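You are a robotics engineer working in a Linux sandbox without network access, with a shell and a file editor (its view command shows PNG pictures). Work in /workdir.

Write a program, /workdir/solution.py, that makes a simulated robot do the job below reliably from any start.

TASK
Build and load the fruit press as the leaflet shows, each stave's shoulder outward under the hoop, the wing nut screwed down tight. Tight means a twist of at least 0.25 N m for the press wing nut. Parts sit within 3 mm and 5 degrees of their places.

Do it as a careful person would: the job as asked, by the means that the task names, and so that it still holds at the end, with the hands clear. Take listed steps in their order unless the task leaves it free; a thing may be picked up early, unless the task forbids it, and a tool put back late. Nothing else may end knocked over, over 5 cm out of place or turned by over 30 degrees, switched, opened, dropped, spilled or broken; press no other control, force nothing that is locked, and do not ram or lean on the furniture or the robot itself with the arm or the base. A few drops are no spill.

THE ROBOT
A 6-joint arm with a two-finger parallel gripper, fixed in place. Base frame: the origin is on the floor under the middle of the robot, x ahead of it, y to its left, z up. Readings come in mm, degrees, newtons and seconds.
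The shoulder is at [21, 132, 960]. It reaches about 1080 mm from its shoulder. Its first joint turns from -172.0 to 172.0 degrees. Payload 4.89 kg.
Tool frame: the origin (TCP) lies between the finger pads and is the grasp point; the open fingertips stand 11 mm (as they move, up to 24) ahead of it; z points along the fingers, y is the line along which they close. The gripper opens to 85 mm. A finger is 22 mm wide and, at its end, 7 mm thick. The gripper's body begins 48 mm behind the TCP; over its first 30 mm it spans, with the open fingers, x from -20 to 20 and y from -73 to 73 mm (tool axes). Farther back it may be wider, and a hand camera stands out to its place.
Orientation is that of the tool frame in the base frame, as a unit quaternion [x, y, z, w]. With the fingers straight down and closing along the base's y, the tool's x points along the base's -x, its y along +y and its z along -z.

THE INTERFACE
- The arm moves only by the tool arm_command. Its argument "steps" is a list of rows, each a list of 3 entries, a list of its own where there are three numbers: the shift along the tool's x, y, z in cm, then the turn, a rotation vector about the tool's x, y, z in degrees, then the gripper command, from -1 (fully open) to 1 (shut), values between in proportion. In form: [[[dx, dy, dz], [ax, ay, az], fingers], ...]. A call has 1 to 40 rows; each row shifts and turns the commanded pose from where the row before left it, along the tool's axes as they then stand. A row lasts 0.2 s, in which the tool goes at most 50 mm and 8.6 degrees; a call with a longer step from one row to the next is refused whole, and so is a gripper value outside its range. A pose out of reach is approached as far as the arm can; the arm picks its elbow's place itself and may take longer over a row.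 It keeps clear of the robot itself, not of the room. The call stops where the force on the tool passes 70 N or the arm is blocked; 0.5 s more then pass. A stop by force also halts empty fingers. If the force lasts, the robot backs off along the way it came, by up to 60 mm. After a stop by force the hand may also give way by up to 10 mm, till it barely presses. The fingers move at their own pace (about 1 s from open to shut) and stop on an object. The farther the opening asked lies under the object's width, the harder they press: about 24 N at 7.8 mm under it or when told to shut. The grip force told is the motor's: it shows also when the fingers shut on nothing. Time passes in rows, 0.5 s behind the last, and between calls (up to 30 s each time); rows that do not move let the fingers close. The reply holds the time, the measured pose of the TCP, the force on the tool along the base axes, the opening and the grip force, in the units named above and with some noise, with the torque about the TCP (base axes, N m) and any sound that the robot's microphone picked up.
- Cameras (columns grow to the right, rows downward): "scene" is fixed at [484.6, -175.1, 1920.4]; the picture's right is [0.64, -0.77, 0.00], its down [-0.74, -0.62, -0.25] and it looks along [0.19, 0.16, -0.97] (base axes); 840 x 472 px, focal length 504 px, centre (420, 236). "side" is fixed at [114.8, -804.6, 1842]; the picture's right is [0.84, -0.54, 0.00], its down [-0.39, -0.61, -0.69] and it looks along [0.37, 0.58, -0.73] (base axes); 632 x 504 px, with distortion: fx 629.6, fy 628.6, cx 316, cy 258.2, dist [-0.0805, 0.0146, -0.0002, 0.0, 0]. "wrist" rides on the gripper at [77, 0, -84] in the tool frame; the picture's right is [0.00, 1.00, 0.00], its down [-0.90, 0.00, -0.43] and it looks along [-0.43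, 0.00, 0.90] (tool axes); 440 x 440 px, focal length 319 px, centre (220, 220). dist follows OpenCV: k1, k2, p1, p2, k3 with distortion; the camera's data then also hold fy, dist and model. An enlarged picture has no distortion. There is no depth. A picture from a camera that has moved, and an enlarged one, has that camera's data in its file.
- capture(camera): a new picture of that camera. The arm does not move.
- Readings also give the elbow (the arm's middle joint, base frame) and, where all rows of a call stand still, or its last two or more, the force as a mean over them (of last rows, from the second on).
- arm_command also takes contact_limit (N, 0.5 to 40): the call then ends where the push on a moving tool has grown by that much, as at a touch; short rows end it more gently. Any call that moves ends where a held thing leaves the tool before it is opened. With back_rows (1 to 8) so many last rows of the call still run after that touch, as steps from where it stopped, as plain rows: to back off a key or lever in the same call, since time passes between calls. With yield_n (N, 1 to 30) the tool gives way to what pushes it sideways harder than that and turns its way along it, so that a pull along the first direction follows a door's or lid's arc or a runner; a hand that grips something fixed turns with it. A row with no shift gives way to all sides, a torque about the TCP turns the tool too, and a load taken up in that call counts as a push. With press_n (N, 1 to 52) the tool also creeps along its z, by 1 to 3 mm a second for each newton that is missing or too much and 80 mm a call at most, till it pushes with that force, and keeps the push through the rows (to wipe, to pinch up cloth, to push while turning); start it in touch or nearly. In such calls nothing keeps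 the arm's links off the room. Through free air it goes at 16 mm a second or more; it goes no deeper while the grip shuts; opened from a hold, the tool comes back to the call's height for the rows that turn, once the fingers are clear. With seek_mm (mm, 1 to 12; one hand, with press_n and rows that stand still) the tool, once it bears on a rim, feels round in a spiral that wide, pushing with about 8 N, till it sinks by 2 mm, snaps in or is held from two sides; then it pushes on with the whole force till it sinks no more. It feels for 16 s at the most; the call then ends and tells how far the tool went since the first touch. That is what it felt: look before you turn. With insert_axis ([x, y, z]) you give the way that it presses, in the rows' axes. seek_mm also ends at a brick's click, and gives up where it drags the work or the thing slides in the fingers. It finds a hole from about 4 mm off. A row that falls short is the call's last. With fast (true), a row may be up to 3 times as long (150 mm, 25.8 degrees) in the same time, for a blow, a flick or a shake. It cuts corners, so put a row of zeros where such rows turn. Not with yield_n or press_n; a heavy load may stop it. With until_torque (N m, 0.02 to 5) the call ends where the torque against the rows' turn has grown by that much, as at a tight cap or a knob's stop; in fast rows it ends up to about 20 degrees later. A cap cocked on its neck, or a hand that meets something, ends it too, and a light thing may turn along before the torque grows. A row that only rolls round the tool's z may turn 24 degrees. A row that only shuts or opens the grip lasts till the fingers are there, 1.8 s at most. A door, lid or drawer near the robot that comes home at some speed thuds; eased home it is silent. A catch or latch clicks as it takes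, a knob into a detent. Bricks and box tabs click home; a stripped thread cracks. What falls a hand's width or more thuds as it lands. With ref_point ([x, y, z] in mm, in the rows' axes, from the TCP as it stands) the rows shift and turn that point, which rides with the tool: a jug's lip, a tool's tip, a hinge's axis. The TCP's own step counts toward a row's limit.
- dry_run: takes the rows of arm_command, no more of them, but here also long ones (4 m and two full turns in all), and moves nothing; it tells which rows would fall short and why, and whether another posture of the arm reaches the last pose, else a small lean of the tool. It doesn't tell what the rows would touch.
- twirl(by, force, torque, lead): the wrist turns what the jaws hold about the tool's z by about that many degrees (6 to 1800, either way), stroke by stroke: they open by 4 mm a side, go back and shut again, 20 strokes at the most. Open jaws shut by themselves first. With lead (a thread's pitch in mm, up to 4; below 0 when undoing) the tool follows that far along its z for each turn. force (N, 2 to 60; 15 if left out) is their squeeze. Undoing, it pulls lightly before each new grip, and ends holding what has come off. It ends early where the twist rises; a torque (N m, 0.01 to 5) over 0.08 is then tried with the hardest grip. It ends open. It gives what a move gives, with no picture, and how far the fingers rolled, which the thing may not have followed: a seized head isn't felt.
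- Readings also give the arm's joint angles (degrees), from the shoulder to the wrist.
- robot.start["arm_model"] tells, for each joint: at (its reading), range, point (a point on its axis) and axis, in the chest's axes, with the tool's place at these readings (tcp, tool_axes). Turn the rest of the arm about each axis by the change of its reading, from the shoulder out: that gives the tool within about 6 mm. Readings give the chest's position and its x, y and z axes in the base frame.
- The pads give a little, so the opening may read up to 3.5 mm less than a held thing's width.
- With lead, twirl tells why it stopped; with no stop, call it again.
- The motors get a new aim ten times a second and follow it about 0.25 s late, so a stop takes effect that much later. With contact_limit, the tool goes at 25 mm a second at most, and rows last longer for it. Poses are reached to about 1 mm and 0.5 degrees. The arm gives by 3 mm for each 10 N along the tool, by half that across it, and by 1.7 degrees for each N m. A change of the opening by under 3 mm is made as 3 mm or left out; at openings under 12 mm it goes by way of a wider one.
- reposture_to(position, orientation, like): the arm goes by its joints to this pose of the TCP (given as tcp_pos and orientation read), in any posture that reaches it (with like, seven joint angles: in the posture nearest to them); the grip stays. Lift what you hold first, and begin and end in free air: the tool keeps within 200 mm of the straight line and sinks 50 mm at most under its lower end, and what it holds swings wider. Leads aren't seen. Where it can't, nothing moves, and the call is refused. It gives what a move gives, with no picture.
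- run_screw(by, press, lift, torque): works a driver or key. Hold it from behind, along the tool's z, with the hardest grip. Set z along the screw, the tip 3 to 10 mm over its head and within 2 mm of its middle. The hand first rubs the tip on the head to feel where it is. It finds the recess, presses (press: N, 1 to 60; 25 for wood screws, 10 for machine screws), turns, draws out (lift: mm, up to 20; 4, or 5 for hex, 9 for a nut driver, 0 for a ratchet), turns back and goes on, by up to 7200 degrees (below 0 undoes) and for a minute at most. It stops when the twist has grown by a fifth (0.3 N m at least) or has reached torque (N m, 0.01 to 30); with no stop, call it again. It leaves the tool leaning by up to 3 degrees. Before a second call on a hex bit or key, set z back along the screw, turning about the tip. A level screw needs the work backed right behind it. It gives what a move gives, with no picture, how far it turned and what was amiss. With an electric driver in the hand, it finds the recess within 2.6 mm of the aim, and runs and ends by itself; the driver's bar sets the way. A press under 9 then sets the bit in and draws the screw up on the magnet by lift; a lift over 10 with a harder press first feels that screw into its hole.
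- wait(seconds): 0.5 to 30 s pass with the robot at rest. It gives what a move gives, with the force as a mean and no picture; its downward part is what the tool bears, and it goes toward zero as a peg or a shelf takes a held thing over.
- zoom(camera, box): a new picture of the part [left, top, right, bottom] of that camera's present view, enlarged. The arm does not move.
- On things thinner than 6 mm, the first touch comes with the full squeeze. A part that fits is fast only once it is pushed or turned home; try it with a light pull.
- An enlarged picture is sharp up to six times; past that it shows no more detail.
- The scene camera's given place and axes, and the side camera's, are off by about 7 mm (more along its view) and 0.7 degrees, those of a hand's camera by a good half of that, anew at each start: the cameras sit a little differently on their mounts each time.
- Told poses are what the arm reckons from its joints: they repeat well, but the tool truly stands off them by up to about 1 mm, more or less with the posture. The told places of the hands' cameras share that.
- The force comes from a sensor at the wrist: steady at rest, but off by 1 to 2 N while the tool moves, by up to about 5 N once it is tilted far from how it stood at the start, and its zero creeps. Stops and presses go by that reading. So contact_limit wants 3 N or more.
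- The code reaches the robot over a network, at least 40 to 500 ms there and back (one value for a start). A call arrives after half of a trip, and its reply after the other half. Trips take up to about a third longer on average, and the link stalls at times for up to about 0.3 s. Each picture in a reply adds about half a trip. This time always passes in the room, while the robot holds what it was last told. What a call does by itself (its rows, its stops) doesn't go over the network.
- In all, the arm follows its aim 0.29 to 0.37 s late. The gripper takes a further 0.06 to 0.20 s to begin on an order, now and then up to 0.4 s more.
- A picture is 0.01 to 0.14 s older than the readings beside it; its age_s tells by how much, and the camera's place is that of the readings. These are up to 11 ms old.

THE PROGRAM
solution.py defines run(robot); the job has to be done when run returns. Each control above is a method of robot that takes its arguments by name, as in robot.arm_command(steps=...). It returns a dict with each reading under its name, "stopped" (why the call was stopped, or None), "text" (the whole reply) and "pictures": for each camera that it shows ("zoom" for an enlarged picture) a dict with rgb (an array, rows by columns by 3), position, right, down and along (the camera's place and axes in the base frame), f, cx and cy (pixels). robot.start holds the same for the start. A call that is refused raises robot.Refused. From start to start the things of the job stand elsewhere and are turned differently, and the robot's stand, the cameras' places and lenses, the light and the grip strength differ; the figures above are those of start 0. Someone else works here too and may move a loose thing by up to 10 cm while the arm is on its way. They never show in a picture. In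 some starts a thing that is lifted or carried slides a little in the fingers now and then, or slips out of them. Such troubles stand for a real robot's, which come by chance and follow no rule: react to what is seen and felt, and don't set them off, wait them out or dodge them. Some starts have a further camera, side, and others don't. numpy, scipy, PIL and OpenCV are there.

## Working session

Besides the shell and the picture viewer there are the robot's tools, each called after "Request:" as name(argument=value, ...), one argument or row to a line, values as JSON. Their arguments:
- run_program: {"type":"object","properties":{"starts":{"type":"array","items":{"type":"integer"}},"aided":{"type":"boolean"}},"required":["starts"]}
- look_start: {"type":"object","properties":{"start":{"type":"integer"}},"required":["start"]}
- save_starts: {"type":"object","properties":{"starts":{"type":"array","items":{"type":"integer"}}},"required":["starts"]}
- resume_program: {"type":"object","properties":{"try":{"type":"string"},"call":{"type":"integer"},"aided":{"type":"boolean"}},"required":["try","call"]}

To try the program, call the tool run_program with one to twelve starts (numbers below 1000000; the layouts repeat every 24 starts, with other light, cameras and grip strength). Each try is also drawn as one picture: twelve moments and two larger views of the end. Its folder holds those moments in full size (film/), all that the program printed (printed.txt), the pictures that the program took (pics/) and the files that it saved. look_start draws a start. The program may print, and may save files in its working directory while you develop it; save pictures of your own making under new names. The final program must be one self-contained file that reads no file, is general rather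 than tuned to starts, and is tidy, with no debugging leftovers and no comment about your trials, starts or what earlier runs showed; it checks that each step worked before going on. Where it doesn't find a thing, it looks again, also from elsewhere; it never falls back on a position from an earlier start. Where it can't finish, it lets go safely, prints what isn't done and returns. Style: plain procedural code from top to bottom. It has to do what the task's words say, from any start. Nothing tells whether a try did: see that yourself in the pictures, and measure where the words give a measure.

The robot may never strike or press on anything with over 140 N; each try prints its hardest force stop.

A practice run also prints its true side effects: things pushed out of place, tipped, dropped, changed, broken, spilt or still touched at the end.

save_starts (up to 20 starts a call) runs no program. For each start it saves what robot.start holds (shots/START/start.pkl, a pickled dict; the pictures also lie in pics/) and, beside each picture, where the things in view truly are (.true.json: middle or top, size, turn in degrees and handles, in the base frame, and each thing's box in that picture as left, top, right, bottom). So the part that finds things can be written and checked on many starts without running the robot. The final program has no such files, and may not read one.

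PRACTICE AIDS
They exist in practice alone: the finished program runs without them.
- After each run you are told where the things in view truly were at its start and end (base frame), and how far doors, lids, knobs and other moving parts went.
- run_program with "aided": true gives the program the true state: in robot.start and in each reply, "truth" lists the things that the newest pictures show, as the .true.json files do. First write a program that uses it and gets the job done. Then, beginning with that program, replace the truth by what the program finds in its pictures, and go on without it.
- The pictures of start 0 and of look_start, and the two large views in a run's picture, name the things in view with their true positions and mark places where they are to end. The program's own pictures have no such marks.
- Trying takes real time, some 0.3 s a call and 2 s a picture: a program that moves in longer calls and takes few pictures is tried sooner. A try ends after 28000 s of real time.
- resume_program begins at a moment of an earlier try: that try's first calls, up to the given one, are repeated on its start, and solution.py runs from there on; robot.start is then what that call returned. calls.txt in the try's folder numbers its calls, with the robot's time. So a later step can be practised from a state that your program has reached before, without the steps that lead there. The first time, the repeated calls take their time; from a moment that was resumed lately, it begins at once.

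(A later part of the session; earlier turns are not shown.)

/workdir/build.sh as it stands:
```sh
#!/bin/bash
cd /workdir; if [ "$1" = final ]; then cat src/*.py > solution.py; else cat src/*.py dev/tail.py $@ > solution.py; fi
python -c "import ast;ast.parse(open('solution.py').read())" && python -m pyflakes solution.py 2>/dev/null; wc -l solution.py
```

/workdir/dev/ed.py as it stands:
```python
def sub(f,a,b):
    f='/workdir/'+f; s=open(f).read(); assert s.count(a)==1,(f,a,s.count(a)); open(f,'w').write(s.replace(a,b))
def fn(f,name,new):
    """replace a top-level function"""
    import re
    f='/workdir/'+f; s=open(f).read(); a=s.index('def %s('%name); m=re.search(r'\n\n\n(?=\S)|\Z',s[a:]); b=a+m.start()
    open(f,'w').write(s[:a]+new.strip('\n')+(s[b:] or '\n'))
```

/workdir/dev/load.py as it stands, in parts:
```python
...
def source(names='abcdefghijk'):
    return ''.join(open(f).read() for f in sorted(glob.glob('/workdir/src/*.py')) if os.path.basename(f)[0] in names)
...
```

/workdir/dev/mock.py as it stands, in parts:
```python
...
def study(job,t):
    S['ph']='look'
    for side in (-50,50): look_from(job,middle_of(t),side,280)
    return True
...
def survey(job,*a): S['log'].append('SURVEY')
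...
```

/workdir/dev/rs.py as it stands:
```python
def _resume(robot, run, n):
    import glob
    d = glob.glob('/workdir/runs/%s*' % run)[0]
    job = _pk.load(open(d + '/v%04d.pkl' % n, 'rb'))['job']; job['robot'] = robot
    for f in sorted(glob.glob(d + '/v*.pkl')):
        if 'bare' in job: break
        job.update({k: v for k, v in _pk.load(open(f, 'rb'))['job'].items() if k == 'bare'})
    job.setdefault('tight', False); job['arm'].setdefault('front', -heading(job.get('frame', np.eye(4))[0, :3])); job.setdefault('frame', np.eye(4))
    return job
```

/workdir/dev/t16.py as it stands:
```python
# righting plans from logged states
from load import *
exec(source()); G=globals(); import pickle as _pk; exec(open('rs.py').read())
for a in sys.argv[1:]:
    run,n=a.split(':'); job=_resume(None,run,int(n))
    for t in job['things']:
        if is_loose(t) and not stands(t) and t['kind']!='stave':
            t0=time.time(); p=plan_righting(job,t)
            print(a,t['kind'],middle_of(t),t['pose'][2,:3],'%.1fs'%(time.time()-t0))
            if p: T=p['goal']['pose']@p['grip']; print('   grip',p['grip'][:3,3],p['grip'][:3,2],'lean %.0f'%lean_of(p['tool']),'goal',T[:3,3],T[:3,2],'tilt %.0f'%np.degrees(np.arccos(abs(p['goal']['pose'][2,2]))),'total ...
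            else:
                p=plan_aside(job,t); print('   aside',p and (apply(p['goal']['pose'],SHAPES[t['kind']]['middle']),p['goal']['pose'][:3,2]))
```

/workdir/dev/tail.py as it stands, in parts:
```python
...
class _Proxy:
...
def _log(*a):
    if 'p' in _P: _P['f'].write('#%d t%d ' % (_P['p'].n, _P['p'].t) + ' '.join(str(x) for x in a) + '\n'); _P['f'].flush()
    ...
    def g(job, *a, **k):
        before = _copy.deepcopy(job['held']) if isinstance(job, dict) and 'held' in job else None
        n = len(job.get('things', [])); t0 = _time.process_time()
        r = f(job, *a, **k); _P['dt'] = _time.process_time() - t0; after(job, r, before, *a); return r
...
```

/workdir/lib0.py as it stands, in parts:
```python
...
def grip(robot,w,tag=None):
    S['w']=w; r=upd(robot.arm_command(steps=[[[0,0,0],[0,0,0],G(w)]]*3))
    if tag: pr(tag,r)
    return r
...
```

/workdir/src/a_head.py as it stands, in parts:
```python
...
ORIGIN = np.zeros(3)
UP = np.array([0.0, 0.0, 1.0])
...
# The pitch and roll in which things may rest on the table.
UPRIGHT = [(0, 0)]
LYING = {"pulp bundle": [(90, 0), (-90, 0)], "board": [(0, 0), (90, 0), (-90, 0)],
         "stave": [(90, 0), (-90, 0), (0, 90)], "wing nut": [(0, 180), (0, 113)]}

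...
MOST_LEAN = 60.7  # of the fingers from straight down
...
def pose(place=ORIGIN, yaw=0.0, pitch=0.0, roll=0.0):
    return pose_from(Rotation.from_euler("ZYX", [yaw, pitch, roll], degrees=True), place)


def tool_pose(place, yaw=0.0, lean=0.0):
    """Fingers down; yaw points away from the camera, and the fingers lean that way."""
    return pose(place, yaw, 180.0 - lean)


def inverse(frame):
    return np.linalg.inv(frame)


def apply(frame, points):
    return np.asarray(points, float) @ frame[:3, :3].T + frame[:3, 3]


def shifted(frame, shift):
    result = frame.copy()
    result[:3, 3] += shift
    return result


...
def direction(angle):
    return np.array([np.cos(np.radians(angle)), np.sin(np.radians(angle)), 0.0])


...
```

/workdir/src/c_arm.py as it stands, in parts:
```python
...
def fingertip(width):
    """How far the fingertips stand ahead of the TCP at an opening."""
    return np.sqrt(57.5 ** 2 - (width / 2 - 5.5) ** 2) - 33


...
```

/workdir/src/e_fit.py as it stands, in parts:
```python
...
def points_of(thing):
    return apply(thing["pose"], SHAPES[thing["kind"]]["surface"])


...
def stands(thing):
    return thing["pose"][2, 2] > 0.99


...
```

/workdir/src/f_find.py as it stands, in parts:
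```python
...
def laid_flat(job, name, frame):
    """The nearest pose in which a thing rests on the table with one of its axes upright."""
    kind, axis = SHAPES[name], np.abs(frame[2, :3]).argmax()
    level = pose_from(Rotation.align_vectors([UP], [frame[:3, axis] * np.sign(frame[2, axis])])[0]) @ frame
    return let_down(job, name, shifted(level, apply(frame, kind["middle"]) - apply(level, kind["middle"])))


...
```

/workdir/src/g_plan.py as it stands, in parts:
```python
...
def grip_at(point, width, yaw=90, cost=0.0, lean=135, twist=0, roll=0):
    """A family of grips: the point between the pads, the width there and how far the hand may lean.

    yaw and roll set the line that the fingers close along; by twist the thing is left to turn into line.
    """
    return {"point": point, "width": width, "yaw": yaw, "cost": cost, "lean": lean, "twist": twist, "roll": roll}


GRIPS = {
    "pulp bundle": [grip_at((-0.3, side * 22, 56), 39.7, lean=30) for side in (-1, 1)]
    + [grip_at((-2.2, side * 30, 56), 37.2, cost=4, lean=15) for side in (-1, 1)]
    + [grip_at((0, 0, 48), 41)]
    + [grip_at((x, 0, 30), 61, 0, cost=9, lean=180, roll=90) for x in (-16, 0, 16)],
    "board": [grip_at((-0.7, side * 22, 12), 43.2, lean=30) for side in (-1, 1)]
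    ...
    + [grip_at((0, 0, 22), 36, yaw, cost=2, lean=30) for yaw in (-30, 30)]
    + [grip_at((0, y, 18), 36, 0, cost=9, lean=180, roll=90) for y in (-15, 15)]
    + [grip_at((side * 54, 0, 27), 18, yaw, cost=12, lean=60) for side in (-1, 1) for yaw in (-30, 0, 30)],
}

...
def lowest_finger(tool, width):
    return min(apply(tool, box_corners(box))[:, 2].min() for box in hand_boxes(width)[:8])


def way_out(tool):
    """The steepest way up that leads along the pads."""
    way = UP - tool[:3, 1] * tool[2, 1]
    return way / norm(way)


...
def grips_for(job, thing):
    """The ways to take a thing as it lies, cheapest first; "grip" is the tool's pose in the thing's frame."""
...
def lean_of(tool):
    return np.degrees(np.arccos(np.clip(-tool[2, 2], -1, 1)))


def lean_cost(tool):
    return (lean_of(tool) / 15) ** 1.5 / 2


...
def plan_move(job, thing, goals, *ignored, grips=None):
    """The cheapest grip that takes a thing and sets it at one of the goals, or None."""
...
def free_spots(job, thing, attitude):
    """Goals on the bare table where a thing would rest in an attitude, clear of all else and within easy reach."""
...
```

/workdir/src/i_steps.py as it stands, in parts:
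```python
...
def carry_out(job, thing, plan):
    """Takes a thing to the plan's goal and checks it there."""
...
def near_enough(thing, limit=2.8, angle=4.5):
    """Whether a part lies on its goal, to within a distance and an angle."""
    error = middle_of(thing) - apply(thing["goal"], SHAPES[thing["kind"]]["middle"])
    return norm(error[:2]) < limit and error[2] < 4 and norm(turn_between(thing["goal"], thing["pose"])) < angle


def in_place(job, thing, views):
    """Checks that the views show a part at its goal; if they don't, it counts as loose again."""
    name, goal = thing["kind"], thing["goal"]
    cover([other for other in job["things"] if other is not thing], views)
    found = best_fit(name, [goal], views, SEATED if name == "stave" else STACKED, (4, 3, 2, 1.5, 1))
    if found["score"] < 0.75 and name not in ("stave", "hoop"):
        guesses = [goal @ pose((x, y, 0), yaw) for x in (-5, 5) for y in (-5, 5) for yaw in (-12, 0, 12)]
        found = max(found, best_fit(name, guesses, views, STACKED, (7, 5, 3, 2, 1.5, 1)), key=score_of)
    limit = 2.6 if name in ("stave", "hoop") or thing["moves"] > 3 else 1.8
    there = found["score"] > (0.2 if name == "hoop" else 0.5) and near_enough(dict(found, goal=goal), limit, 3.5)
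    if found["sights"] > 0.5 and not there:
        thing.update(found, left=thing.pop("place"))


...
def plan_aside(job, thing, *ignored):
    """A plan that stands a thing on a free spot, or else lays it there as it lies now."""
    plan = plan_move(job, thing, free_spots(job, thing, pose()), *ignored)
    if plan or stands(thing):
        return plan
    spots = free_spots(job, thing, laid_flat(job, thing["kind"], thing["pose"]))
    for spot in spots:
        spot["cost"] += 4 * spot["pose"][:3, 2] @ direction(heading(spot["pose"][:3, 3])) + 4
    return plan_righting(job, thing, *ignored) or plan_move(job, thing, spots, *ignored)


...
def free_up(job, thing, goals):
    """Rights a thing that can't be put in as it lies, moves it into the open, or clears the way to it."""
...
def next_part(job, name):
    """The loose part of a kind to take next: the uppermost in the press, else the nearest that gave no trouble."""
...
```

Request:
resume_program(
  try="042_start52",
  call=507,
  aided=true,
)

```text
start 52: the program ran to its end; ended at 1579 s after 111 calls; force stops 0; side effects: none; picture: runs/043_start52/film.png
truly, at the start (base frame, mm): oak stave middle [799.0, 11.0, 792.0], turned 29.0 degrees; oak stave middle [961.0, 121.0, 792.0], turned 108.0 degrees; oak stave middle [659.0, -11.0, 792.0], turned -17.0 degrees; oak stave middle [648.0, -109.0, 792.0], turned 31.0 degrees; oak stave middle [1020.0, 294.0, 792.0], turned -47.0 degrees; oak stave middle [690.0, 363.0, 792.0], turned 150.0 degrees; oak stave middle [621.0, 347.0, 792.0], turned -144.0 degrees; oak stave middle [703.0, -8.0, 792.0], turned 37.0 degrees; oak stave middle [785.0, 188.0, 792.0], turned 8.0 degrees; oak stave middle [759.0, 61.0, 792.0], turned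 109.0 degrees; pulp bundle middle [917.0, 10.0, 771.0], turned 71.0 degrees; half-moon board middle [695.0, 204.0, 747.0], turned -77.0 degrees; pulp bundle middle [673.0, 127.0, 771.0], turned 94.0 degrees; half-moon board middle [738.0, 300.0, 747.0], turned -89.0 degrees; press block middle [632.0, -468.0, 751.0], turned -77.0 degrees; press block middle [994.0, -304.0, 751.0], turned 26.0 degrees
truly, at the end (base frame, mm): oak stave middle [848.0, -48.0, 835.0], turned 54.0 degrees; oak stave middle [772.0, -49.0, 834.0], turned 126.0 degrees; oak stave middle [848.0, -152.0, 834.0], turned -54.0 degrees; oak stave middle [871.0, -120.0, 834.0], turned -18.0 degrees; oak stave middle [810.0, -164.0, 834.0], turned -90.0 degrees; oak stave middle [749.0, -120.0, 835.0], turned -162.0 degrees; oak stave middle [773.0, -152.0, 834.0], turned -126.0 degrees; oak stave middle [871.0, -80.0, 835.0], turned 18.0 degrees; oak stave middle [749.0, -81.0, 834.0], turned 162.0 degrees; oak stave middle [810.0, -36.0, 834.0], turned 90.0 degrees; pulp bundle middle [810.0, -70.0, 813.0], turned 90.0 degrees; half-moon board middle [811.0, -131.0, 851.0], turned -90.0 degrees; pulp bundle middle [810.0, -130.0, 813.0], turned -90.0 degrees; half-moon board middle [811.0, -69.0, 851.0], turned 90.0 degrees; press block middle [790.0, -100.0, 869.0], turned -90.0 degrees; press block middle [811.0, -80.0, 891.0], turned 0.0 degrees
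```

```bash
cd /workdir; ./lg 043 . 200
```

```text
#6 inspect 1s [810. -380.] [2, 4, 6] wi90 
#14 inspect 1s [812. -379.] [8, 10, 12, 14] wi83 
#14 make_way 1s wing nut [795.5 -380.6 768.6][98.6 8.8 112.6] s0.84 True
#19 TAKE True wing nut [795.5 -380.6 768.6][98.6 8.8 112.6] s0.84 grip [0. 27.1 18.][-0. 0. 90.] w36 o58 c19.4 -> [721.2 -430.6 755.9][90. 0. 31.] w 36.0
#21 carry True 0.3s [707. -431. 797.]
#22 held wi [-0. 0. 0.][-0. 0. 0.] w 36.0 err 
#24 lower True [0. -0.3 -1.6]
#33 inspect 1s [730. -431.] [29, 31, 33] wi90 
#33 let_tip None
#37 inspect 0s [719. -431.] [35, 37] wi94 bo51 
#42 TAKE True wing nut [718.6 -430.5 740.5][-91.2 0. 0.] s0.94 grip [0. 0. 34.1][-0. 0. 180.] w36 o58 c3.3 -> 0 w 36.0
#44 carry True 1.0s [810. -99. 965.]
#45 held wi [0. 0. 0.][-0. 0. -0.] w 36.0 err 
#47 lower True [-0. -0.2 0.2]
[946.1 0.04]#50 start_nut True
[945.3 0.03][944.1 0.05][943.1 0.05][942.4 0.06][941.6 0.05][940.7 0.06][939.4 0.06][938.1 0.06][936.9 0.01][935.7 0.04][934.6 -0.28]#109 tighten True 934.3 0.44
#111 screw_down True
#111 STEP the wing nut True
#111 END cpu 6
```

```bash
cd /workdir; cat > dev/x_nut.py <<'EOF'
RUN = ('042_start52', 94)
exec(open('/workdir/dev/rs.py').read())
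def _test(robot):
    job = _resume(robot, *RUN)
    t = next_part(job, 'wing nut'); study(job, t)
    grips = [g for g in grips_for(job, t) if abs(g['grip'][2, 1]) > 0.9 and abs(g['grip'][1, 2]) > 0.99]
    plan = None
    for roll in (145, -145, 135, -135):
        plan = plan or plan_move(job, t, [dict(g, tilted=True) for g in free_spots(job, t, pose(roll=roll))], grips=grips)
    if not plan: return _log('no plan')
    carry_out(job, t, plan); _log('FLIPPED')
    for k in range(6):
        t = next_part(job, 'wing nut')
        if not t: survey(job); continue
        if not study(job, t): continue
        if stands(t): break
        free_up(job, t, [])
EOF
./build.sh dev/x_nut.py
```

```text
1955 solution.py
```

Request:
resume_program(
  try="042_start52",
  call=507,
  aided=true,
)

```text
start 52: the program ran to its end; ended at 1478 s after 105 calls; force stops 0; side effects: none; picture: runs/044_start52/film.png
truly, at the start (base frame, mm): oak stave middle [799.0, 11.0, 792.0], turned 29.0 degrees; oak stave middle [961.0, 121.0, 792.0], turned 108.0 degrees; oak stave middle [659.0, -11.0, 792.0], turned -17.0 degrees; oak stave middle [648.0, -109.0, 792.0], turned 31.0 degrees; oak stave middle [1020.0, 294.0, 792.0], turned -47.0 degrees; oak stave middle [690.0, 363.0, 792.0], turned 150.0 degrees; oak stave middle [621.0, 347.0, 792.0], turned -144.0 degrees; oak stave middle [703.0, -8.0, 792.0], turned 37.0 degrees; oak stave middle [785.0, 188.0, 792.0], turned 8.0 degrees; oak stave middle [759.0, 61.0, 792.0], turned 109.0 degrees; pulp bundle middle [917.0, 10.0, 771.0], turned 71.0 degrees; half-moon board middle [695.0, 204.0, 747.0], turned -77.0 degrees; pulp bundle middle [673.0, 127.0, 771.0], turned 94.0 degrees; half-moon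 board middle [738.0, 300.0, 747.0], turned -89.0 degrees; press block middle [632.0, -468.0, 751.0], turned -77.0 degrees; press block middle [994.0, -304.0, 751.0], turned 26.0 degrees
truly, at the end (base frame, mm): oak stave middle [848.0, -48.0, 835.0], turned 54.0 degrees; oak stave middle [772.0, -49.0, 834.0], turned 126.0 degrees; oak stave middle [848.0, -152.0, 834.0], turned -54.0 degrees; oak stave middle [871.0, -120.0, 834.0], turned -18.0 degrees; oak stave middle [810.0, -164.0, 834.0], turned -90.0 degrees; oak stave middle [749.0, -120.0, 835.0], turned -162.0 degrees; oak stave middle [773.0, -152.0, 834.0], turned -126.0 degrees; oak stave middle [871.0, -80.0, 835.0], turned 18.0 degrees; oak stave middle [749.0, -81.0, 834.0], turned 162.0 degrees; oak stave middle [810.0, -36.0, 834.0], turned 90.0 degrees; half-moon board middle [811.0, -131.0, 851.0], turned -90.0 degrees; half-moon board middle [811.0, -69.0, 851.0], turned 90.0 degrees; press block middle [790.0, -100.0, 869.0], turned -90.0 degrees; press block middle [811.0, -80.0, 891.0], turned 0.0 degrees; press block middle [810.0, -121.0, 891.0], turned 0.0 degrees; press block middle [832.0, -100.0, 869.0], turned -90.0 degrees
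```

```bash
cd /workdir; ./lg 044 . 200
```

```text
#8 inspect 1s [813. -379.] [2, 4, 6, 8] wi83 
#13 TAKE True wing nut [795.3 -380.5 768.8][98.6 8.9 112.8] s0.84 grip [0. 27.1 18.][-0. 0. 90.] w36 o58 c18.8 -> [723.2 -438. 780.4][135. 0. 145.] w 36.0
#15 carry True 0.2s [747. -416. 792.]
#16 held wi [-0. -0. -0.][0. 0. -0.] w 36.0 err 
#18 lower True [-0.1 -0.4 1.]
#27 inspect 1s [731. -431.] [23, 25, 27] wi89 
#27 let_tip None
#27 FLIPPED
#35 inspect 1s [743. -418.] [29, 31, 33, 35] wi87 
#35 make_way 0s wing nut [744.2 -416.6 775.6][136.5 0.3 -175.] s0.87 True
#40 TAKE False wing nut [744.2 -416.6 775.6][136.5 0.3 -175.] s0.87 grip [-0. -0. 8.4][0. -0. -0.] w36 o58 c8.6 -> [790.5 -340.6 777.][136.5 0. -180.] w 58.4
#48 inspect 1s [743. -418.] [42, 44, 46, 48] wi89 
#48 make_way 0s wing nut [740.5 -420.8 775.9][136.7 -0.1 175.6] s0.89 True
#53 TAKE False wing nut [740.5 -420.8 775.9][136.7 -0.1 175.6] s0.89 grip [0. 0. 8.9][-0. -0. -0.] w36 o58 c8.5 -> [800.5 -350.6 777.][136.7 0. 180.] w 58.0
#61 inspect 1s [741. -420.] [55, 57, 59, 61] wi89 
#61 make_way 0s wing nut [740.7 -420.7 775.6][136.4 0.3 175.] s0.89 True
#66 TAKE False wing nut [740.7 -420.7 775.6][136.4 0.3 175.] s0.89 grip [-0. -0. 8.4][0. -0. 0.] w36 o58 c8.5 -> [800.5 -350.6 777.][136.5 0. 180.] w 58.0
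#74 inspect 1s [742. -420.] [68, 70, 72, 74] wi88 
#74 make_way 0s wing nut [744.9 -416.1 775.8][136.5 0.1 -175.3] s0.88 True
#79 TAKE False wing nut [744.9 -416.1 775.8][136.5 0.1 -175.3] s0.88 grip [-0. -0. 8.8][0. -0. -0.] w36 o58 c9.5 -> [805.5 -320.6 777.][136.5 0. 180.] w 58.0
#87 inspect 1s [744. -417.] [81, 83, 85, 87] wi87 
#87 make_way 0s wing nut [744.9 -415.9 775.8][136.3 0.3 -174.5] s0.88 True
#92 TAKE False wing nut [744.9 -415.9 775.8][136.3 0.3 -174.5] s0.88 grip [-0. 0. 8.4][0. -0. -0.] w36 o58 c9.5 -> [805.5 -320.6 777.][136.3 0. 180.] w 58.0
#100 inspect 1s [744. -417.] [94, 96, 98, 100] wi85 
#100 make_way 0s wing nut [745. -416. 775.5][136.5 0. -174.8] s0.86 True
#105 TAKE False wing nut [745. -416. 775.5][136.5 0. -174.8] s0.86 grip [-0. 0. 8.3][0. -0. 0.] w36 o58 c9.5 -> [805.5 -320.6 777.][136.5 0. 180.] w 58.0
#105 END cpu 11
```

```bash
cd /workdir; cp -r src dev/src_bak3; cat > /tmp/e1.py <<'EOF'
import sys; sys.path.insert(0,'dev')
from ed import *
sub('src/g_plan.py', '''    + [grip_at((0, y, 18), 36, 0, cost=9, lean=180, roll=90) for y in (-15, 15)]
''', '''    + [grip_at((0, y, 18), 36, 0, cost=9, lean=180, roll=90) for y in (-15, 15)]
    + [grip_at((0, 0, 3), 60, cost=10, lean=180)]
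''')
fn('src/g_plan.py', 'grips_for', '''def fits_hand(thing, tool, span):
    """Whether a thing keeps off the palm, and is no wider than a span between the pads."""
    aside, across, ahead = apply(inverse(tool), points_of(thing)).T
    too_wide = (abs(aside) < 9) & (ahead < fingertip(span) - 2) & (abs(abs(across) - span / 2 - 14) < 10)
    return not np.any(too_wide | (abs(aside) < 22) & (ahead < -28))


def grips_for(job, thing):
    """The ways to take a thing as it lies, cheapest first; "grip" is the tool's pose in the thing's frame."""
    grips, frame = [], thing["pose"]
    for family, side in itertools.product(GRIPS[thing["kind"]], (0, 180)):
        width, twist, pads = family["width"], family["twist"], pose(family["point"], roll=family["roll"])
        span = width + 26 * abs(direction(twist)[1])
        for lean in range(-family["lean"], family["lean"] + 1, 15) if frame[2, 2] > 0.99 or not twist else ():
            tool = frame @ pads @ tool_pose(ORIGIN, family["yaw"] + side + twist, lean)
            tool = tool @ pose((11 - fingertip(width)) * UP)
            if lean_of(tool) > MOST_LEAN or abs(tool[2, 1]) > 0.6:
                continue
            lift = max(0.0, job["table"] + 1.5 - lowest_finger(tool, width))
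            tool = shifted(tool, lift * way_out(tool))
            if lift < 13 and fits_hand(thing, tool, span):
                grips.append({"kind": thing["kind"], "tool": tool, "cost": family["cost"] + lean_cost(tool),
                              "grip": inverse(frame @ pads @ pose(yaw=twist) @ inverse(pads)) @ tool,
                              "width": width, "span": span, "rough": family["cost"] > 6})
    return sorted(grips, key=lambda grip: grip["cost"])
''')
sub('src/i_steps.py', '''    spots = free_spots(job, thing, laid_flat(job, thing["kind"], thing["pose"]))
''', '''    overturned = thing["pose"][2, 2] < -0.9
    spots = free_spots(job, thing, pose(roll=NUT_ON_SIDE) if overturned else laid_flat(job, thing["kind"], thing["pose"]))
''')
sub('src/i_steps.py', 'or else lays it there as it lies now."""', 'or else lays it there on its side."""')
sub('src/a_head.py', '''UPRIGHT = [(0, 0)]
''', '''UPRIGHT = [(0, 0)]
NUT_ON_SIDE = 113
''')
sub('src/a_head.py', '(0, 113)]', '(0, NUT_ON_SIDE)]')
EOF
python /tmp/e1.py; cat > dev/t18.py <<'EOF'
from load import *
new={}; exec(source(),new)
old={}; exec(''.join(open(f).read() for f in sorted(glob.glob('/workdir/dev/src_bak3/*.py'))),old)
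job={'table':740.}
for k in new['GRIPS']:
    for att in [(0,0)]+new['LYING'].get(k,[]):
        t={'kind':k,'pose':new['let_down'](job,k,new['pose']((600,0,0),0,*att))}
        a,b=[{tuple(np.round(g['grip'][:3].ravel(),1)):g for g in G['grips_for'](job,t)} for G in (old,new)]
        gone=[a[x] for x in a if x not in b]
        print(k,att,len(a),len(b),[(round(g['cost'],1),g['width'],round(new['lean_of'](g['tool']))) for g in gone][:14])
EOF
cd dev; python t18.py; python t16.py 044:35
```

```text
pulp bundle (0, 0) 46 46 []
pulp bundle (90, 0) 26 26 []
pulp bundle (-90, 0) 50 50 []
board (0, 0) 50 50 []
board (0, 0) 50 50 []
board (90, 0) 52 52 []
board (-90, 0) 60 60 []
stave (0, 0) 132 132 []
stave (90, 0) 96 96 []
stave (-90, 0) 96 96 []
stave (0, 90) 88 88 []
hoop (0, 0) 28 28 []
block (0, 0) 108 108 []
wing nut (0, 0) 130 122 [(np.float64(14.6), 18, 45), (np.float64(14.6), 18, 45), (np.float64(14.6), 18, 45), (np.float64(14.6), 18, 45), (np.float64(14.6), 18, 45), (np.float64(14.6), 18, 45), (np.float64(14.6), 18, 45), (np.float64(14.6), 18, 45)]
wing nut (0, 180) 18 18 [(np.float64(0.0), 36, 0), (np.float64(0.0), 36, 0), (np.float64(0.5), 36, 15), (np.float64(0.5), 36, 15), (np.float64(0.5), 36, 15), (np.float64(0.5), 36, 15), (np.float64(1.4), 36, 30), (np.float64(1.4), 36, 30), (np.float64(1.4), 36, 30), (np.float64(1.4), 36, 30), (np.float64(2.6), 36, 45), (np.float64(2.6), 36, 45), (np.float64(2.6), 36, 45), (np.float64(2.6), 36, 45)]
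wing nut (0, 113) 16 32 []
044:35 wing nut [ 743.29 -417.83  757.66] [ 0.   -0.07 -1.  ] 0.5s
   aside (array([ 790.55, -340.64,  764.09]), array([ 0.  ,  0.92, -0.39]))
```

```bash
cd /workdir; cat > dev/x_nut.py <<'EOF'
RUN = ('044_start52', 35)
exec(open('/workdir/dev/rs.py').read())
def _test(robot):
    job = _resume(robot, *RUN)
    for k in range(5):
        t = next_part(job, 'wing nut')
        if not t: survey(job); continue
        if not study(job, t): continue
        if stands(t): break
        free_up(job, t, [])
EOF
./build.sh dev/x_nut.py; awk 'length>120 {print FILENAME": "FNR}' src/*.py
```

```text
1957 solution.py
src/i_steps.py: 365
```

Request:
resume_program(
  try="044_start52",
  call=542,
  aided=true,
)

```text
start 52: the program ran to its end; ended at 1444 s after 52 calls; force stops 0; side effects: none; picture: runs/045_start52/film.png
truly, at the start (base frame, mm): oak stave middle [799.0, 11.0, 792.0], turned 29.0 degrees; oak stave middle [961.0, 121.0, 792.0], turned 108.0 degrees; oak stave middle [659.0, -11.0, 792.0], turned -17.0 degrees; oak stave middle [648.0, -109.0, 792.0], turned 31.0 degrees; oak stave middle [1020.0, 294.0, 792.0], turned -47.0 degrees; oak stave middle [690.0, 363.0, 792.0], turned 150.0 degrees; oak stave middle [621.0, 347.0, 792.0], turned -144.0 degrees; oak stave middle [703.0, -8.0, 792.0], turned 37.0 degrees; oak stave middle [785.0, 188.0, 792.0], turned 8.0 degrees; oak stave middle [759.0, 61.0, 792.0], turned 109.0 degrees; pulp bundle middle [917.0, 10.0, 771.0], turned 71.0 degrees; half-moon board middle [695.0, 204.0, 747.0], turned -77.0 degrees; pulp bundle middle [673.0, 127.0, 771.0], turned 94.0 degrees; half-moon board middle [738.0, 300.0, 747.0], turned -89.0 degrees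; press block middle [632.0, -468.0, 751.0], turned -77.0 degrees; press block middle [994.0, -304.0, 751.0], turned 26.0 degrees
truly, at the end (base frame, mm): oak stave middle [848.0, -48.0, 835.0], turned 54.0 degrees; oak stave middle [772.0, -49.0, 834.0], turned 126.0 degrees; oak stave middle [848.0, -152.0, 834.0], turned -54.0 degrees; oak stave middle [871.0, -120.0, 834.0], turned -18.0 degrees; oak stave middle [810.0, -164.0, 834.0], turned -90.0 degrees; oak stave middle [749.0, -120.0, 835.0], turned -162.0 degrees; oak stave middle [773.0, -152.0, 834.0], turned -126.0 degrees; oak stave middle [871.0, -80.0, 835.0], turned 18.0 degrees; oak stave middle [749.0, -81.0, 834.0], turned 162.0 degrees; oak stave middle [810.0, -36.0, 834.0], turned 90.0 degrees; half-moon board middle [811.0, -131.0, 851.0], turned -90.0 degrees; half-moon board middle [811.0, -69.0, 851.0], turned 90.0 degrees; press block middle [790.0, -100.0, 869.0], turned -90.0 degrees; press block middle [811.0, -80.0, 891.0], turned 0.0 degrees; press block middle [810.0, -121.0, 891.0], turned 0.0 degrees; press block middle [832.0, -100.0, 869.0], turned -90.0 degrees
```

```bash
cd /workdir; ./lg 045 . 200
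```

```text
#8 inspect 1s [743. -418.] [2, 4, 6, 8] wi88 
#8 make_way 1s wing nut [744.2 -416.4 775.8][136.7 0.3 -174.8] s0.89 True
#13 TAKE True wing nut [744.2 -416.4 775.8][136.7 0.3 -174.8] s0.89 grip [0. 4. -3.9][-90. 30. 0.] w60 o82 c21.0 -> [790.5 -357.4 771.2][180. 0. 113.] w 59.6
#15 carry True 0.6s [791. -359. 788.]
#16 held wi [-0. 0. 0.][-0. 0. -0.] w 59.6 err 
#18 lower True [0.4 -0.9 1.8]
#29 inspect 1s [790. -339.] [23, 25, 27, 29] wi83 
#29 make_way 1s wing nut [785.3 -358. 767.8][-179.7 10.5 111.9] s0.84 True
#34 TAKE True wing nut [785.3 -358. 767.8][-179.7 10.5 111.9] s0.84 grip [-3.1 26.7 18.][15. 0. 90.] w36 o58 c19.5 -> [740.9 -438.8 755.9][137.1 7.7 30.1] w 36.0
#36 carry True 0.6s [731. -449. 797.]
#37 held wi [0. 0. 0.][0. 0. -0.] w 36.0 err 
#39 lower True [0.1 -0.6 -1.6]
#48 inspect 1s [745. -431.] [44, 46, 48] wi90 
#48 let_tip None
#52 inspect 0s [739. -443.] [50, 52] wi86 
#52 END cpu 7
```

```bash
cd /workdir; cat > /tmp/e1.py <<'EOF'
import sys; sys.path.insert(0,'dev')
from ed import *
sub('src/i_steps.py', '''    overturned = thing["pose"][2, 2] < -0.9
    spots = free_spots(job, thing, pose(roll=NUT_ON_SIDE) if overturned else laid_flat(job, thing["kind"], thing["pose"]))
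''', '''    attitude = pose(roll=NUT_ON_SIDE) if thing["pose"][2, 2] < -0.9 else laid_flat(job, thing["kind"], thing["pose"])
    spots = free_spots(job, thing, attitude)
''')
EOF
python /tmp/e1.py; awk 'length>120 {print FILENAME": "FNR}' src/*.py; ./build.sh; ls runs/037_start52 | grep -v '^v0' | head -20; df -h /workdir | tail -1; du -sh runs; ./lg 037 'CHECK.*hoop'; cd dev; timeout 500 python mock.py 30 | tail -5
```

```text
1947 solution.py
calls.log
calls.txt
film
film.png
log.txt
pics
printed.txt
solution.py
state_0088.pkl
state_0128.pkl
state_0297.pkl
state_0317.pkl
state_0373.pkl
state_0413.pkl
state_0505.pkl
/dev/vda        252G  5.6G   76G   7% /
4.0G	runs
#355 CHECK True hoop [0.1 0.3 -0.2][0.2 -0.5 2.2] s0.45
#451 CHECK True hoop [0.4 -0.4 -0.9][-0.3 -0. 2.] s0.39
#543 CHECK True hoop [0.2 0.7 -0.2][0.2 -0.4 2.2] s0.43
#317 CHECK True hoop [-0.3 0.8 0.3][-0.1 -0.2 2.4] s0.45
#332 CHECK True hoop [0.1 0.7 0.1][-0.1 0.1 2.4] s0.44
30 [] 55s rows 2549 {'look': 25.0, 'go': 25.0, 'down': 7.8, 'leave': 0.4} [] 
    pu(118/200 r40 g2) pu(74/83 r41 g2) bo(114/200 r44 g2) bo(74/187 r56 g2) wi*ASIDE*(11/12 r15 g10) st(65/70 r30 g13) st(41/117 r37 g17) st(7/70 r28 g16) st(26/69 r23 g17) st(45/69 r32 g17) st(47/70 r24 g17) st(44/69 r40 g17) st(7/69 r39 g17) st(7/70 r37 g17) st(7/69 r48 g17) ho(119/200 r38 g12) bl(136/166 r28 g2) bl(157/200 r35 g2) bl(86/167 r33 g3) bl(80/200 r47 g3) wi(160/200 r36 g12)
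```

```bash
cd /workdir; cat > /tmp/e1.py <<'EOF'
import sys; sys.path.insert(0,'dev')
from ed import *
sub('src/i_steps.py', '''    there = found["score"] > (0.2 if name == "hoop" else 0.5) and near_enough(dict(found, goal=goal), limit, 3.5)
''', '''    least, angle = (0.2, 4.5) if name == "hoop" else (0.5, 3.5)
    there = found["score"] > least and near_enough(dict(found, goal=goal), limit, angle)
''')
EOF
python /tmp/e1.py; ./build.sh; rm -rf dev/src_bak3; cp -r src dev/src_bak3
```

```text
1948 solution.py
```

Request:
run_program(
  starts=[55,56,57,58,59,60,61,63],
)

```text
start 55: the program ran to its end; ended at 1280 s after 496 calls; force stops 0; side effects: none; picture: runs/046_start55/film.png
truly, at the start (base frame, mm): oak stave middle [915.0, 236.0, 792.0], turned 91.0 degrees; oak stave middle [810.0, 60.0, 792.0], turned -82.0 degrees; oak stave middle [535.0, 244.0, 792.0], turned -13.0 degrees; oak stave middle [857.0, 37.0, 792.0], turned -170.0 degrees; oak stave middle [812.0, -97.0, 792.0], turned -64.0 degrees; oak stave middle [638.0, 119.0, 792.0], turned 31.0 degrees; oak stave middle [978.0, 269.0, 792.0], turned -32.0 degrees; oak stave middle [877.0, 122.0, 792.0], turned 51.0 degrees; oak stave middle [930.0, 385.0, 792.0], turned -152.0 degrees; oak stave middle [849.0, -20.0, 792.0], turned 32.0 degrees; pulp bundle middle [561.0, -57.0, 771.0], turned 162.0 degrees; half-moon board middle [606.0, 354.0, 747.0], turned 92.0 degrees; pulp bundle middle [619.0, 277.0, 771.0], turned 74.0 degrees; half-moon board middle [729.0, 475.0, 747.0], turned 17.0 degrees; press block middle [880.0, -423.0, 751.0], turned -40.0 degrees; press block middle [660.0, -523.0, 751.0], turned 98.0 degrees
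truly, at the end (base frame, mm): oak stave middle [672.0, -102.0, 834.0], turned -126.0 degrees; oak stave middle [771.0, -30.0, 834.0], turned 18.0 degrees; oak stave middle [672.0, 2.0, 834.0], turned 126.0 degrees; oak stave middle [747.0, 2.0, 834.0], turned 54.0 degrees; oak stave middle [748.0, -102.0, 834.0], turned -54.0 degrees; oak stave middle [710.0, -114.0, 835.0], turned -90.0 degrees; oak stave middle [649.0, -30.0, 834.0], turned 162.0 degrees; oak stave middle [710.0, 14.0, 834.0], turned 90.0 degrees; oak stave middle [649.0, -70.0, 834.0], turned -162.0 degrees; oak stave middle [771.0, -70.0, 834.0], turned -18.0 degrees; pulp bundle middle [710.0, -79.0, 813.0], turned -90.0 degrees; half-moon board middle [710.0, -19.0, 851.0], turned 90.0 degrees; pulp bundle middle [711.0, -21.0, 813.0], turned 90.0 degrees; half-moon board middle [710.0, -82.0, 851.0], turned -90.0 degrees; press block middle [731.0, -50.0, 869.0], turned -90.0 degrees; press block middle [711.0, -71.0, 891.0], turned 180.0 degrees
The press is built and loaded, and its nut is tight.

start 56: the program ran to its end; ended at 1209 s after 461 calls; force stops 0; side effects: none; picture: runs/046_start56/film.png
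truly, at the start (base frame, mm): oak stave middle [606.0, 322.0, 792.0], turned 74.0 degrees; oak stave middle [591.0, 142.0, 792.0], turned 156.0 degrees; oak stave middle [838.0, 28.0, 792.0], turned 179.0 degrees; oak stave middle [609.0, 59.0, 792.0], turned -22.0 degrees; oak stave middle [951.0, -82.0, 792.0], turned 116.0 degrees; oak stave middle [1013.0, 248.0, 792.0], turned 17.0 degrees; oak stave middle [608.0, 259.0, 792.0], turned 78.0 degrees; oak stave middle [739.0, 37.0, 792.0], turned -12.0 degrees; oak stave middle [861.0, 368.0, 792.0], turned -151.0 degrees; oak stave middle [777.0, -254.0, 792.0], turned 33.0 degrees; pulp bundle middle [926.0, 17.0, 771.0], turned 173.0 degrees; half-moon board middle [945.0, 184.0, 747.0], turned 3.0 degrees; pulp bundle middle [699.0, 94.0, 771.0], turned -93.0 degrees; half-moon board middle [678.0, 356.0, 747.0], turned 163.0 degrees; press block middle [914.0, -146.0, 751.0], turned 166.0 degrees; press block middle [663.0, -360.0, 751.0], turned -32.0 degrees
truly, at the end (base frame, mm): oak stave middle [798.0, -152.0, 834.0], turned -54.0 degrees; oak stave middle [699.0, -120.0, 834.0], turned -162.0 degrees; oak stave middle [722.0, -48.0, 835.0], turned 126.0 degrees; oak stave middle [699.0, -81.0, 834.0], turned 162.0 degrees; oak stave middle [821.0, -80.0, 835.0], turned 18.0 degrees; oak stave middle [760.0, -164.0, 834.0], turned -91.0 degrees; oak stave middle [821.0, -120.0, 834.0], turned -18.0 degrees; oak stave middle [760.0, -36.0, 834.0], turned 90.0 degrees; oak stave middle [723.0, -152.0, 835.0], turned -126.0 degrees; oak stave middle [798.0, -48.0, 834.0], turned 54.0 degrees; pulp bundle middle [760.0, -71.0, 813.0], turned 90.0 degrees; half-moon board middle [759.0, -69.0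, 851.0], turned 90.0 degrees; pulp bundle middle [760.0, -129.0, 813.0], turned -90.0 degrees; half-moon board middle [760.0, -131.0, 851.0], turned -90.0 degrees; press block middle [760.0, -79.0, 891.0], turned 180.0 degrees; press block middle [739.0, -100.0, 869.0], turned -90.0 degrees
The robot refused a call: row 16 steps farther than a row can; nothing moved
Not done: the wing nut, tightening the nut.

start 57: the program ran to its end; ended at 1575 s after 644 calls; force stops 0; side effects: none; picture: runs/046_start57/film.png
truly, at the start (base frame, mm): oak stave middle [889.0, 62.0, 792.0], turned -167.0 degrees; oak stave middle [921.0, 443.0, 792.0], turned 165.0 degrees; oak stave middle [642.0, 364.0, 792.0], turned -138.0 degrees; oak stave middle [801.0, 57.0, 792.0], turned -98.0 degrees; oak stave middle [833.0, 432.0, 792.0], turned -79.0 degrees; oak stave middle [918.0, 155.0, 792.0], turned -52.0 degrees; oak stave middle [743.0, 87.0, 792.0], turned -52.0 degrees; oak stave middle [921.0, 300.0, 792.0], turned -136.0 degrees; oak stave middle [609.0, -69.0, 792.0], turned -94.0 degrees; oak stave middle [907.0, 19.0, 792.0], turned 71.0 degrees; pulp bundle middle [629.0, 89.0, 771.0], turned -7.0 degrees; half-moon board middle [647.0, 287.0, 747.0], turned -73.0 degrees; pulp bundle middle [621.0, 190.0, 771.0], turned -85.0 degrees; half-moon board middle [715.0, 445.0, 747.0], turned 99.0 degrees; press block middle [847.0, -200.0, 751.0], turned 120.0 degrees; press block middle [586.0, -203.0, 751.0], turned -113.0 degrees
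truly, at the end (base frame, mm): oak stave middle [722.0, 2.0, 834.0], turned 126.0 degrees; oak stave middle [820.0, -30.0, 834.0], turned 18.0 degrees; oak stave middle [722.0, -102.0, 835.0], turned -126.0 degrees; oak stave middle [821.0, -69.0, 834.0], turned -18.0 degrees; oak stave middle [760.0, -114.0, 834.0], turned -90.0 degrees; oak stave middle [760.0, 14.0, 835.0], turned 90.0 degrees; oak stave middle [798.0, -102.0, 834.0], turned -54.0 degrees; oak stave middle [797.0, 2.0, 834.0], turned 53.0 degrees; oak stave middle [699.0, -69.0, 834.0], turned -162.0 degrees; oak stave middle [699.0, -30.0, 834.0], turned 162.0 degrees; pulp bundle middle [761.0, -20.0, 813.0], turned 90.0 degrees; half-moon board middle [760.0, -80.0, 851.0], turned -90.0 degrees; pulp bundle middle [761.0, -80.0, 813.0], turned -91.0 degrees; half-moon board middle [760.0, -19.0, 851.0], turned 90.0 degrees; press block middle [781.0, -50.0, 869.0], turned 90.0 degrees; press block middle [739.0, -50.0, 869.0], turned -90.0 degrees
The press is built and loaded, and its nut is tight.

start 58: the program ran to its end; ended at 1429 s after 547 calls; force stops 0; side effects: none; picture: runs/046_start58/film.png
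truly, at the start (base frame, mm): oak stave middle [846.0, 494.0, 792.0], turned 25.0 degrees; oak stave middle [893.0, 431.0, 792.0], turned -163.0 degrees; oak stave middle [801.0, 211.0, 792.0], turned -21.0 degrees; oak stave middle [792.0, 495.0, 792.0], turned 99.0 degrees; oak stave middle [769.0, 148.0, 792.0], turned -13.0 degrees; oak stave middle [770.0, 450.0, 792.0], turned -153.0 degrees; oak stave middle [789.0, 390.0, 792.0], turned 57.0 degrees; oak stave middle [789.0, 279.0, 792.0], turned 107.0 degrees; oak stave middle [1004.0, 394.0, 792.0], turned 157.0 degrees; oak stave middle [962.0, 296.0, 792.0], turned -178.0 degrees; pulp bundle middle [669.0, 28.0, 771.0], turned -2.0 degrees; half-moon board middle [701.0, 339.0, 747.0], turned 81.0 degrees; pulp bundle middle [713.0, 226.0, 771.0], turned 12.0 degrees; half-moon board middle [666.0, 464.0, 747.0], turned 120.0 degrees; press block middle [752.0, -179.0, 751.0], turned 99.0 degrees; press block middle [941.0, -93.0, 751.0], turned 177.0 degrees
truly, at the end (base frame, mm): oak stave middle [810.0, -64.0, 834.0], turned -90.0 degrees; oak stave middle [772.0, -52.0, 834.0], turned -125.0 degrees; oak stave middle [848.0, 52.0, 834.0], turned 54.0 degrees; oak stave middle [848.0, -52.0, 834.0], turned -54.0 degrees; oak stave middle [810.0, 64.0, 835.0], turned 90.0 degrees; oak stave middle [773.0, 52.0, 834.0], turned 126.0 degrees; oak stave middle [871.0, -19.0, 834.0], turned -18.0 degrees; oak stave middle [871.0, 20.0, 834.0], turned 18.0 degrees; oak stave middle [749.0, -20.0, 834.0], turned -162.0 degrees; oak stave middle [749.0, 20.0, 834.0], turned 163.0 degrees; pulp bundle middle [810.0, -30.0, 813.0], turned -90.0 degrees; half-moon board middle [811.0, 31.0, 851.0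], turned 90.0 degrees; pulp bundle middle [811.0, 29.0, 813.0], turned 89.0 degrees; half-moon board middle [810.0, -31.0, 851.0], turned -90.0 degrees; press block middle [789.0, 1.0, 869.0], turned 90.0 degrees; press block middle [811.0, 21.0, 891.0], turned 180.0 degrees
The press is built and loaded, and its nut is tight.

start 59: the program ran to its end; ended at 1411 s after 540 calls; force stops 0; side effects: none; picture: runs/046_start59/film.png
truly, at the start (base frame, mm): oak stave middle [822.0, 157.0, 792.0], turned 35.0 degrees; oak stave middle [580.0, 243.0, 792.0], turned -22.0 degrees; oak stave middle [883.0, 60.0, 792.0], turned 121.0 degrees; oak stave middle [960.0, 394.0, 792.0], turned -173.0 degrees; oak stave middle [625.0, -120.0, 792.0], turned 88.0 degrees; oak stave middle [660.0, 478.0, 792.0], turned 115.0 degrees; oak stave middle [947.0, 89.0, 792.0], turned -52.0 degrees; oak stave middle [729.0, 488.0, 792.0], turned -30.0 degrees; oak stave middle [731.0, 373.0, 792.0], turned -23.0 degrees; oak stave middle [751.0, 136.0, 792.0], turned -122.0 degrees; pulp bundle middle [617.0, 81.0, 771.0], turned -123.0 degrees; half-moon board middle [690.0, 305.0, 747.0], turned -81.0 degrees; pulp bundle middle [678.0, 207.0, 771.0], turned -117.0 degrees; half-moon board middle [645.0, 377.0, 747.0], turned -92.0 degrees; press block middle [944.0, -32.0, 751.0], turned -148.0 degrees; press block middle [637.0, -376.0, 751.0], turned 108.0 degrees
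truly, at the end (base frame, mm): oak stave middle [798.0, 51.0, 834.0], turned 54.0 degrees; oak stave middle [699.0, -20.0, 835.0], turned -162.0 degrees; oak stave middle [760.0, 64.0, 834.0], turned 90.0 degrees; oak stave middle [798.0, -52.0, 834.0], turned -54.0 degrees; oak stave middle [699.0, 20.0, 834.0], turned 162.0 degrees; oak stave middle [760.0, -64.0, 834.0], turned -90.0 degrees; oak stave middle [821.0, 20.0, 835.0], turned 18.0 degrees; oak stave middle [722.0, -52.0, 835.0], turned -126.0 degrees; oak stave middle [821.0, -20.0, 834.0], turned -18.0 degrees; oak stave middle [722.0, 51.0, 834.0], turned 126.0 degrees; pulp bundle middle [760.0, -30.0, 813.0], turned -91.0 degrees; half-moon board middle [760.0, -31.0, 851.0], turned -89.0 degrees; pulp bundle middle [760.0, 29.0, 813.0], turned 89.0 degrees; half-moon board middle [759.0, 31.0, 851.0], turned 90.0 degrees; press block middle [780.0, 0.0, 869.0], turned -90.0 degrees; press block middle [739.0, 0.0, 869.0], turned 90.0 degrees
The press is built and loaded, and its nut is tight.

start 60: the program ran to its end; ended at 1423 s after 518 calls; force stops 0; side effects: none; picture: runs/046_start60/film.png
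truly, at the start (base frame, mm): oak stave middle [928.0, 227.0, 792.0], turned -127.0 degrees; oak stave middle [637.0, 289.0, 792.0], turned -16.0 degrees; oak stave middle [787.0, 370.0, 792.0], turned -173.0 degrees; oak stave middle [868.0, 30.0, 792.0], turned -77.0 degrees; oak stave middle [558.0, -254.0, 792.0], turned 155.0 degrees; oak stave middle [875.0, 306.0, 792.0], turned -113.0 degrees; oak stave middle [846.0, -80.0, 792.0], turned -17.0 degrees; oak stave middle [780.0, -54.0, 792.0], turned 104.0 degrees; oak stave middle [850.0, 217.0, 792.0], turned 34.0 degrees; oak stave middle [820.0, 282.0, 792.0], turned 32.0 degrees; pulp bundle middle [582.0, -74.0, 771.0], turned -152.0 degrees; half-moon board middle [650.0, 193.0, 747.0], turned 69.0 degrees; pulp bundle middle [641.0, 53.0, 771.0], turned 60.0 degrees; half-moon board middle [625.0, 368.0, 747.0], turned 66.0 degrees; press block middle [707.0, -571.0, 751.0], turned 171.0 degrees; press block middle [596.0, -660.0, 751.0], turned -148.0 degrees
truly, at the end (base frame, mm): oak stave middle [649.0, -130.0, 834.0], turned 162.0 degrees; oak stave middle [748.0, -202.0, 835.0], turned -54.0 degrees; oak stave middle [673.0, -202.0, 834.0], turned -126.0 degrees; oak stave middle [771.0, -130.0, 834.0], turned 18.0 degrees; oak stave middle [672.0, -98.0, 835.0], turned 126.0 degrees; oak stave middle [649.0, -169.0, 834.0], turned -162.0 degrees; oak stave middle [748.0, -98.0, 834.0], turned 54.0 degrees; oak stave middle [710.0, -86.0, 834.0], turned 90.0 degrees; oak stave middle [771.0, -169.0, 834.0], turned -18.0 degrees; oak stave middle [710.0, -214.0, 835.0], turned -90.0 degrees; pulp bundle middle [710.0, -119.0, 813.0], turned 90.0 degrees; half-moon board middle [710.0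, -118.0, 851.0], turned 89.0 degrees; pulp bundle middle [710.0, -179.0, 813.0], turned -90.0 degrees; half-moon board middle [710.0, -180.0, 851.0], turned -90.0 degrees; press block middle [710.0, -171.0, 891.0], turned 180.0 degrees; press block middle [710.0, -129.0, 891.0], turned -180.0 degrees
The press is built and loaded, and its nut is tight.

start 61: the program ran to its end; ended at 1415 s after 562 calls; force stops 0; side effects: none; picture: runs/046_start61/film.png
truly, at the start (base frame, mm): oak stave middle [817.0, 291.0, 792.0], turned 15.0 degrees; oak stave middle [626.0, 423.0, 792.0], turned -109.0 degrees; oak stave middle [827.0, -102.0, 792.0], turned -122.0 degrees; oak stave middle [785.0, -2.0, 792.0], turned 117.0 degrees; oak stave middle [839.0, -14.0, 792.0], turned -173.0 degrees; oak stave middle [821.0, 68.0, 792.0], turned -172.0 degrees; oak stave middle [847.0, 214.0, 792.0], turned 115.0 degrees; oak stave middle [482.0, 296.0, 792.0], turned 8.0 degrees; oak stave middle [693.0, 359.0, 792.0], turned 74.0 degrees; oak stave middle [723.0, 26.0, 792.0], turned 69.0 degrees; pulp bundle middle [474.0, 180.0, 771.0], turned -174.0 degrees; half-moon board middle [590.0, 205.0, 747.0], turned -70.0 degrees; pulp bundle middle [588.0, 43.0, 771.0], turned -140.0 degrees; half-moon board middle [565.0, 314.0, 747.0], turned -80.0 degrees; press block middle [716.0, -261.0, 751.0], turned -90.0 degrees; press block middle [522.0, -445.0, 751.0], turned -98.0 degrees
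truly, at the end (base frame, mm): oak stave middle [698.0, -151.0, 834.0], turned -54.0 degrees; oak stave middle [623.0, -152.0, 834.0], turned -126.0 degrees; oak stave middle [721.0, -80.0, 834.0], turned 18.0 degrees; oak stave middle [660.0, -36.0, 835.0], turned 90.0 degrees; oak stave middle [622.0, -48.0, 834.0], turned 126.0 degrees; oak stave middle [599.0, -80.0, 834.0], turned 162.0 degrees; oak stave middle [721.0, -119.0, 834.0], turned -18.0 degrees; oak stave middle [599.0, -119.0, 834.0], turned -162.0 degrees; oak stave middle [660.0, -164.0, 835.0], turned -90.0 degrees; oak stave middle [698.0, -48.0, 835.0], turned 54.0 degrees; pulp bundle middle [660.0, -129.0, 813.0], turned -91.0 degrees; half-moon board middle [660.0, -130.0, 851.0], turned -90.0 degrees; pulp bundle middle [660.0, -69.0, 813.0], turned 91.0 degrees; half-moon board middle [660.0, -68.0, 851.0], turned 90.0 degrees; press block middle [681.0, -99.0, 869.0], turned -90.0 degrees; press block middle [661.0, -121.0, 891.0], turned 0.0 degrees
The press is built and loaded, and its nut is tight.

start 63: the program ran to its end; ended at 1456 s after 535 calls; force stops 0; side effects: none; picture: runs/046_start63/film.png
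truly, at the start (base frame, mm): oak stave middle [856.0, 77.0, 792.0], turned 98.0 degrees; oak stave middle [658.0, 91.0, 792.0], turned -111.0 degrees; oak stave middle [806.0, 247.0, 792.0], turned -35.0 degrees; oak stave middle [1006.0, -16.0, 792.0], turned -26.0 degrees; oak stave middle [640.0, 279.0, 792.0], turned -158.0 degrees; oak stave middle [812.0, 397.0, 792.0], turned 28.0 degrees; oak stave middle [660.0, 418.0, 792.0], turned 147.0 degrees; oak stave middle [797.0, 196.0, 792.0], turned 84.0 degrees; oak stave middle [726.0, 429.0, 792.0], turned -151.0 degrees; oak stave middle [945.0, -87.0, 792.0], turned -121.0 degrees; pulp bundle middle [754.0, 123.0, 771.0], turned -96.0 degrees; half-moon board middle [723.0, 271.0, 747.0], turned -90.0 degrees; pulp bundle middle [715.0, 193.0, 771.0], turned -95.0 degrees; half-moon board middle [728.0, 340.0, 747.0], turned -83.0 degrees; press block middle [738.0, -421.0, 751.0], turned 123.0 degrees; press block middle [794.0, -226.0, 751.0], turned -173.0 degrees
truly, at the end (base frame, mm): oak stave middle [810.0, 14.0, 834.0], turned 90.0 degrees; oak stave middle [773.0, 2.0, 835.0], turned 126.0 degrees; oak stave middle [847.0, -102.0, 834.0], turned -54.0 degrees; oak stave middle [871.0, -30.0, 834.0], turned 18.0 degrees; oak stave middle [750.0, -30.0, 834.0], turned 162.0 degrees; oak stave middle [810.0, -114.0, 835.0], turned -90.0 degrees; oak stave middle [773.0, -102.0, 834.0], turned -126.0 degrees; oak stave middle [871.0, -69.0, 834.0], turned -18.0 degrees; oak stave middle [749.0, -70.0, 834.0], turned -162.0 degrees; oak stave middle [848.0, 2.0, 834.0], turned 54.0 degrees; pulp bundle middle [810.0, -20.0, 813.0], turned 90.0 degrees; half-moon board middle [811.0, -81.0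, 851.0], turned -90.0 degrees; pulp bundle middle [810.0, -80.0, 813.0], turned -90.0 degrees; half-moon board middle [810.0, -20.0, 851.0], turned 91.0 degrees; press block middle [810.0, -71.0, 891.0], turned 179.0 degrees; press block middle [790.0, -49.0, 869.0], turned -90.0 degrees
The press is built and loaded, and its nut is tight.
```

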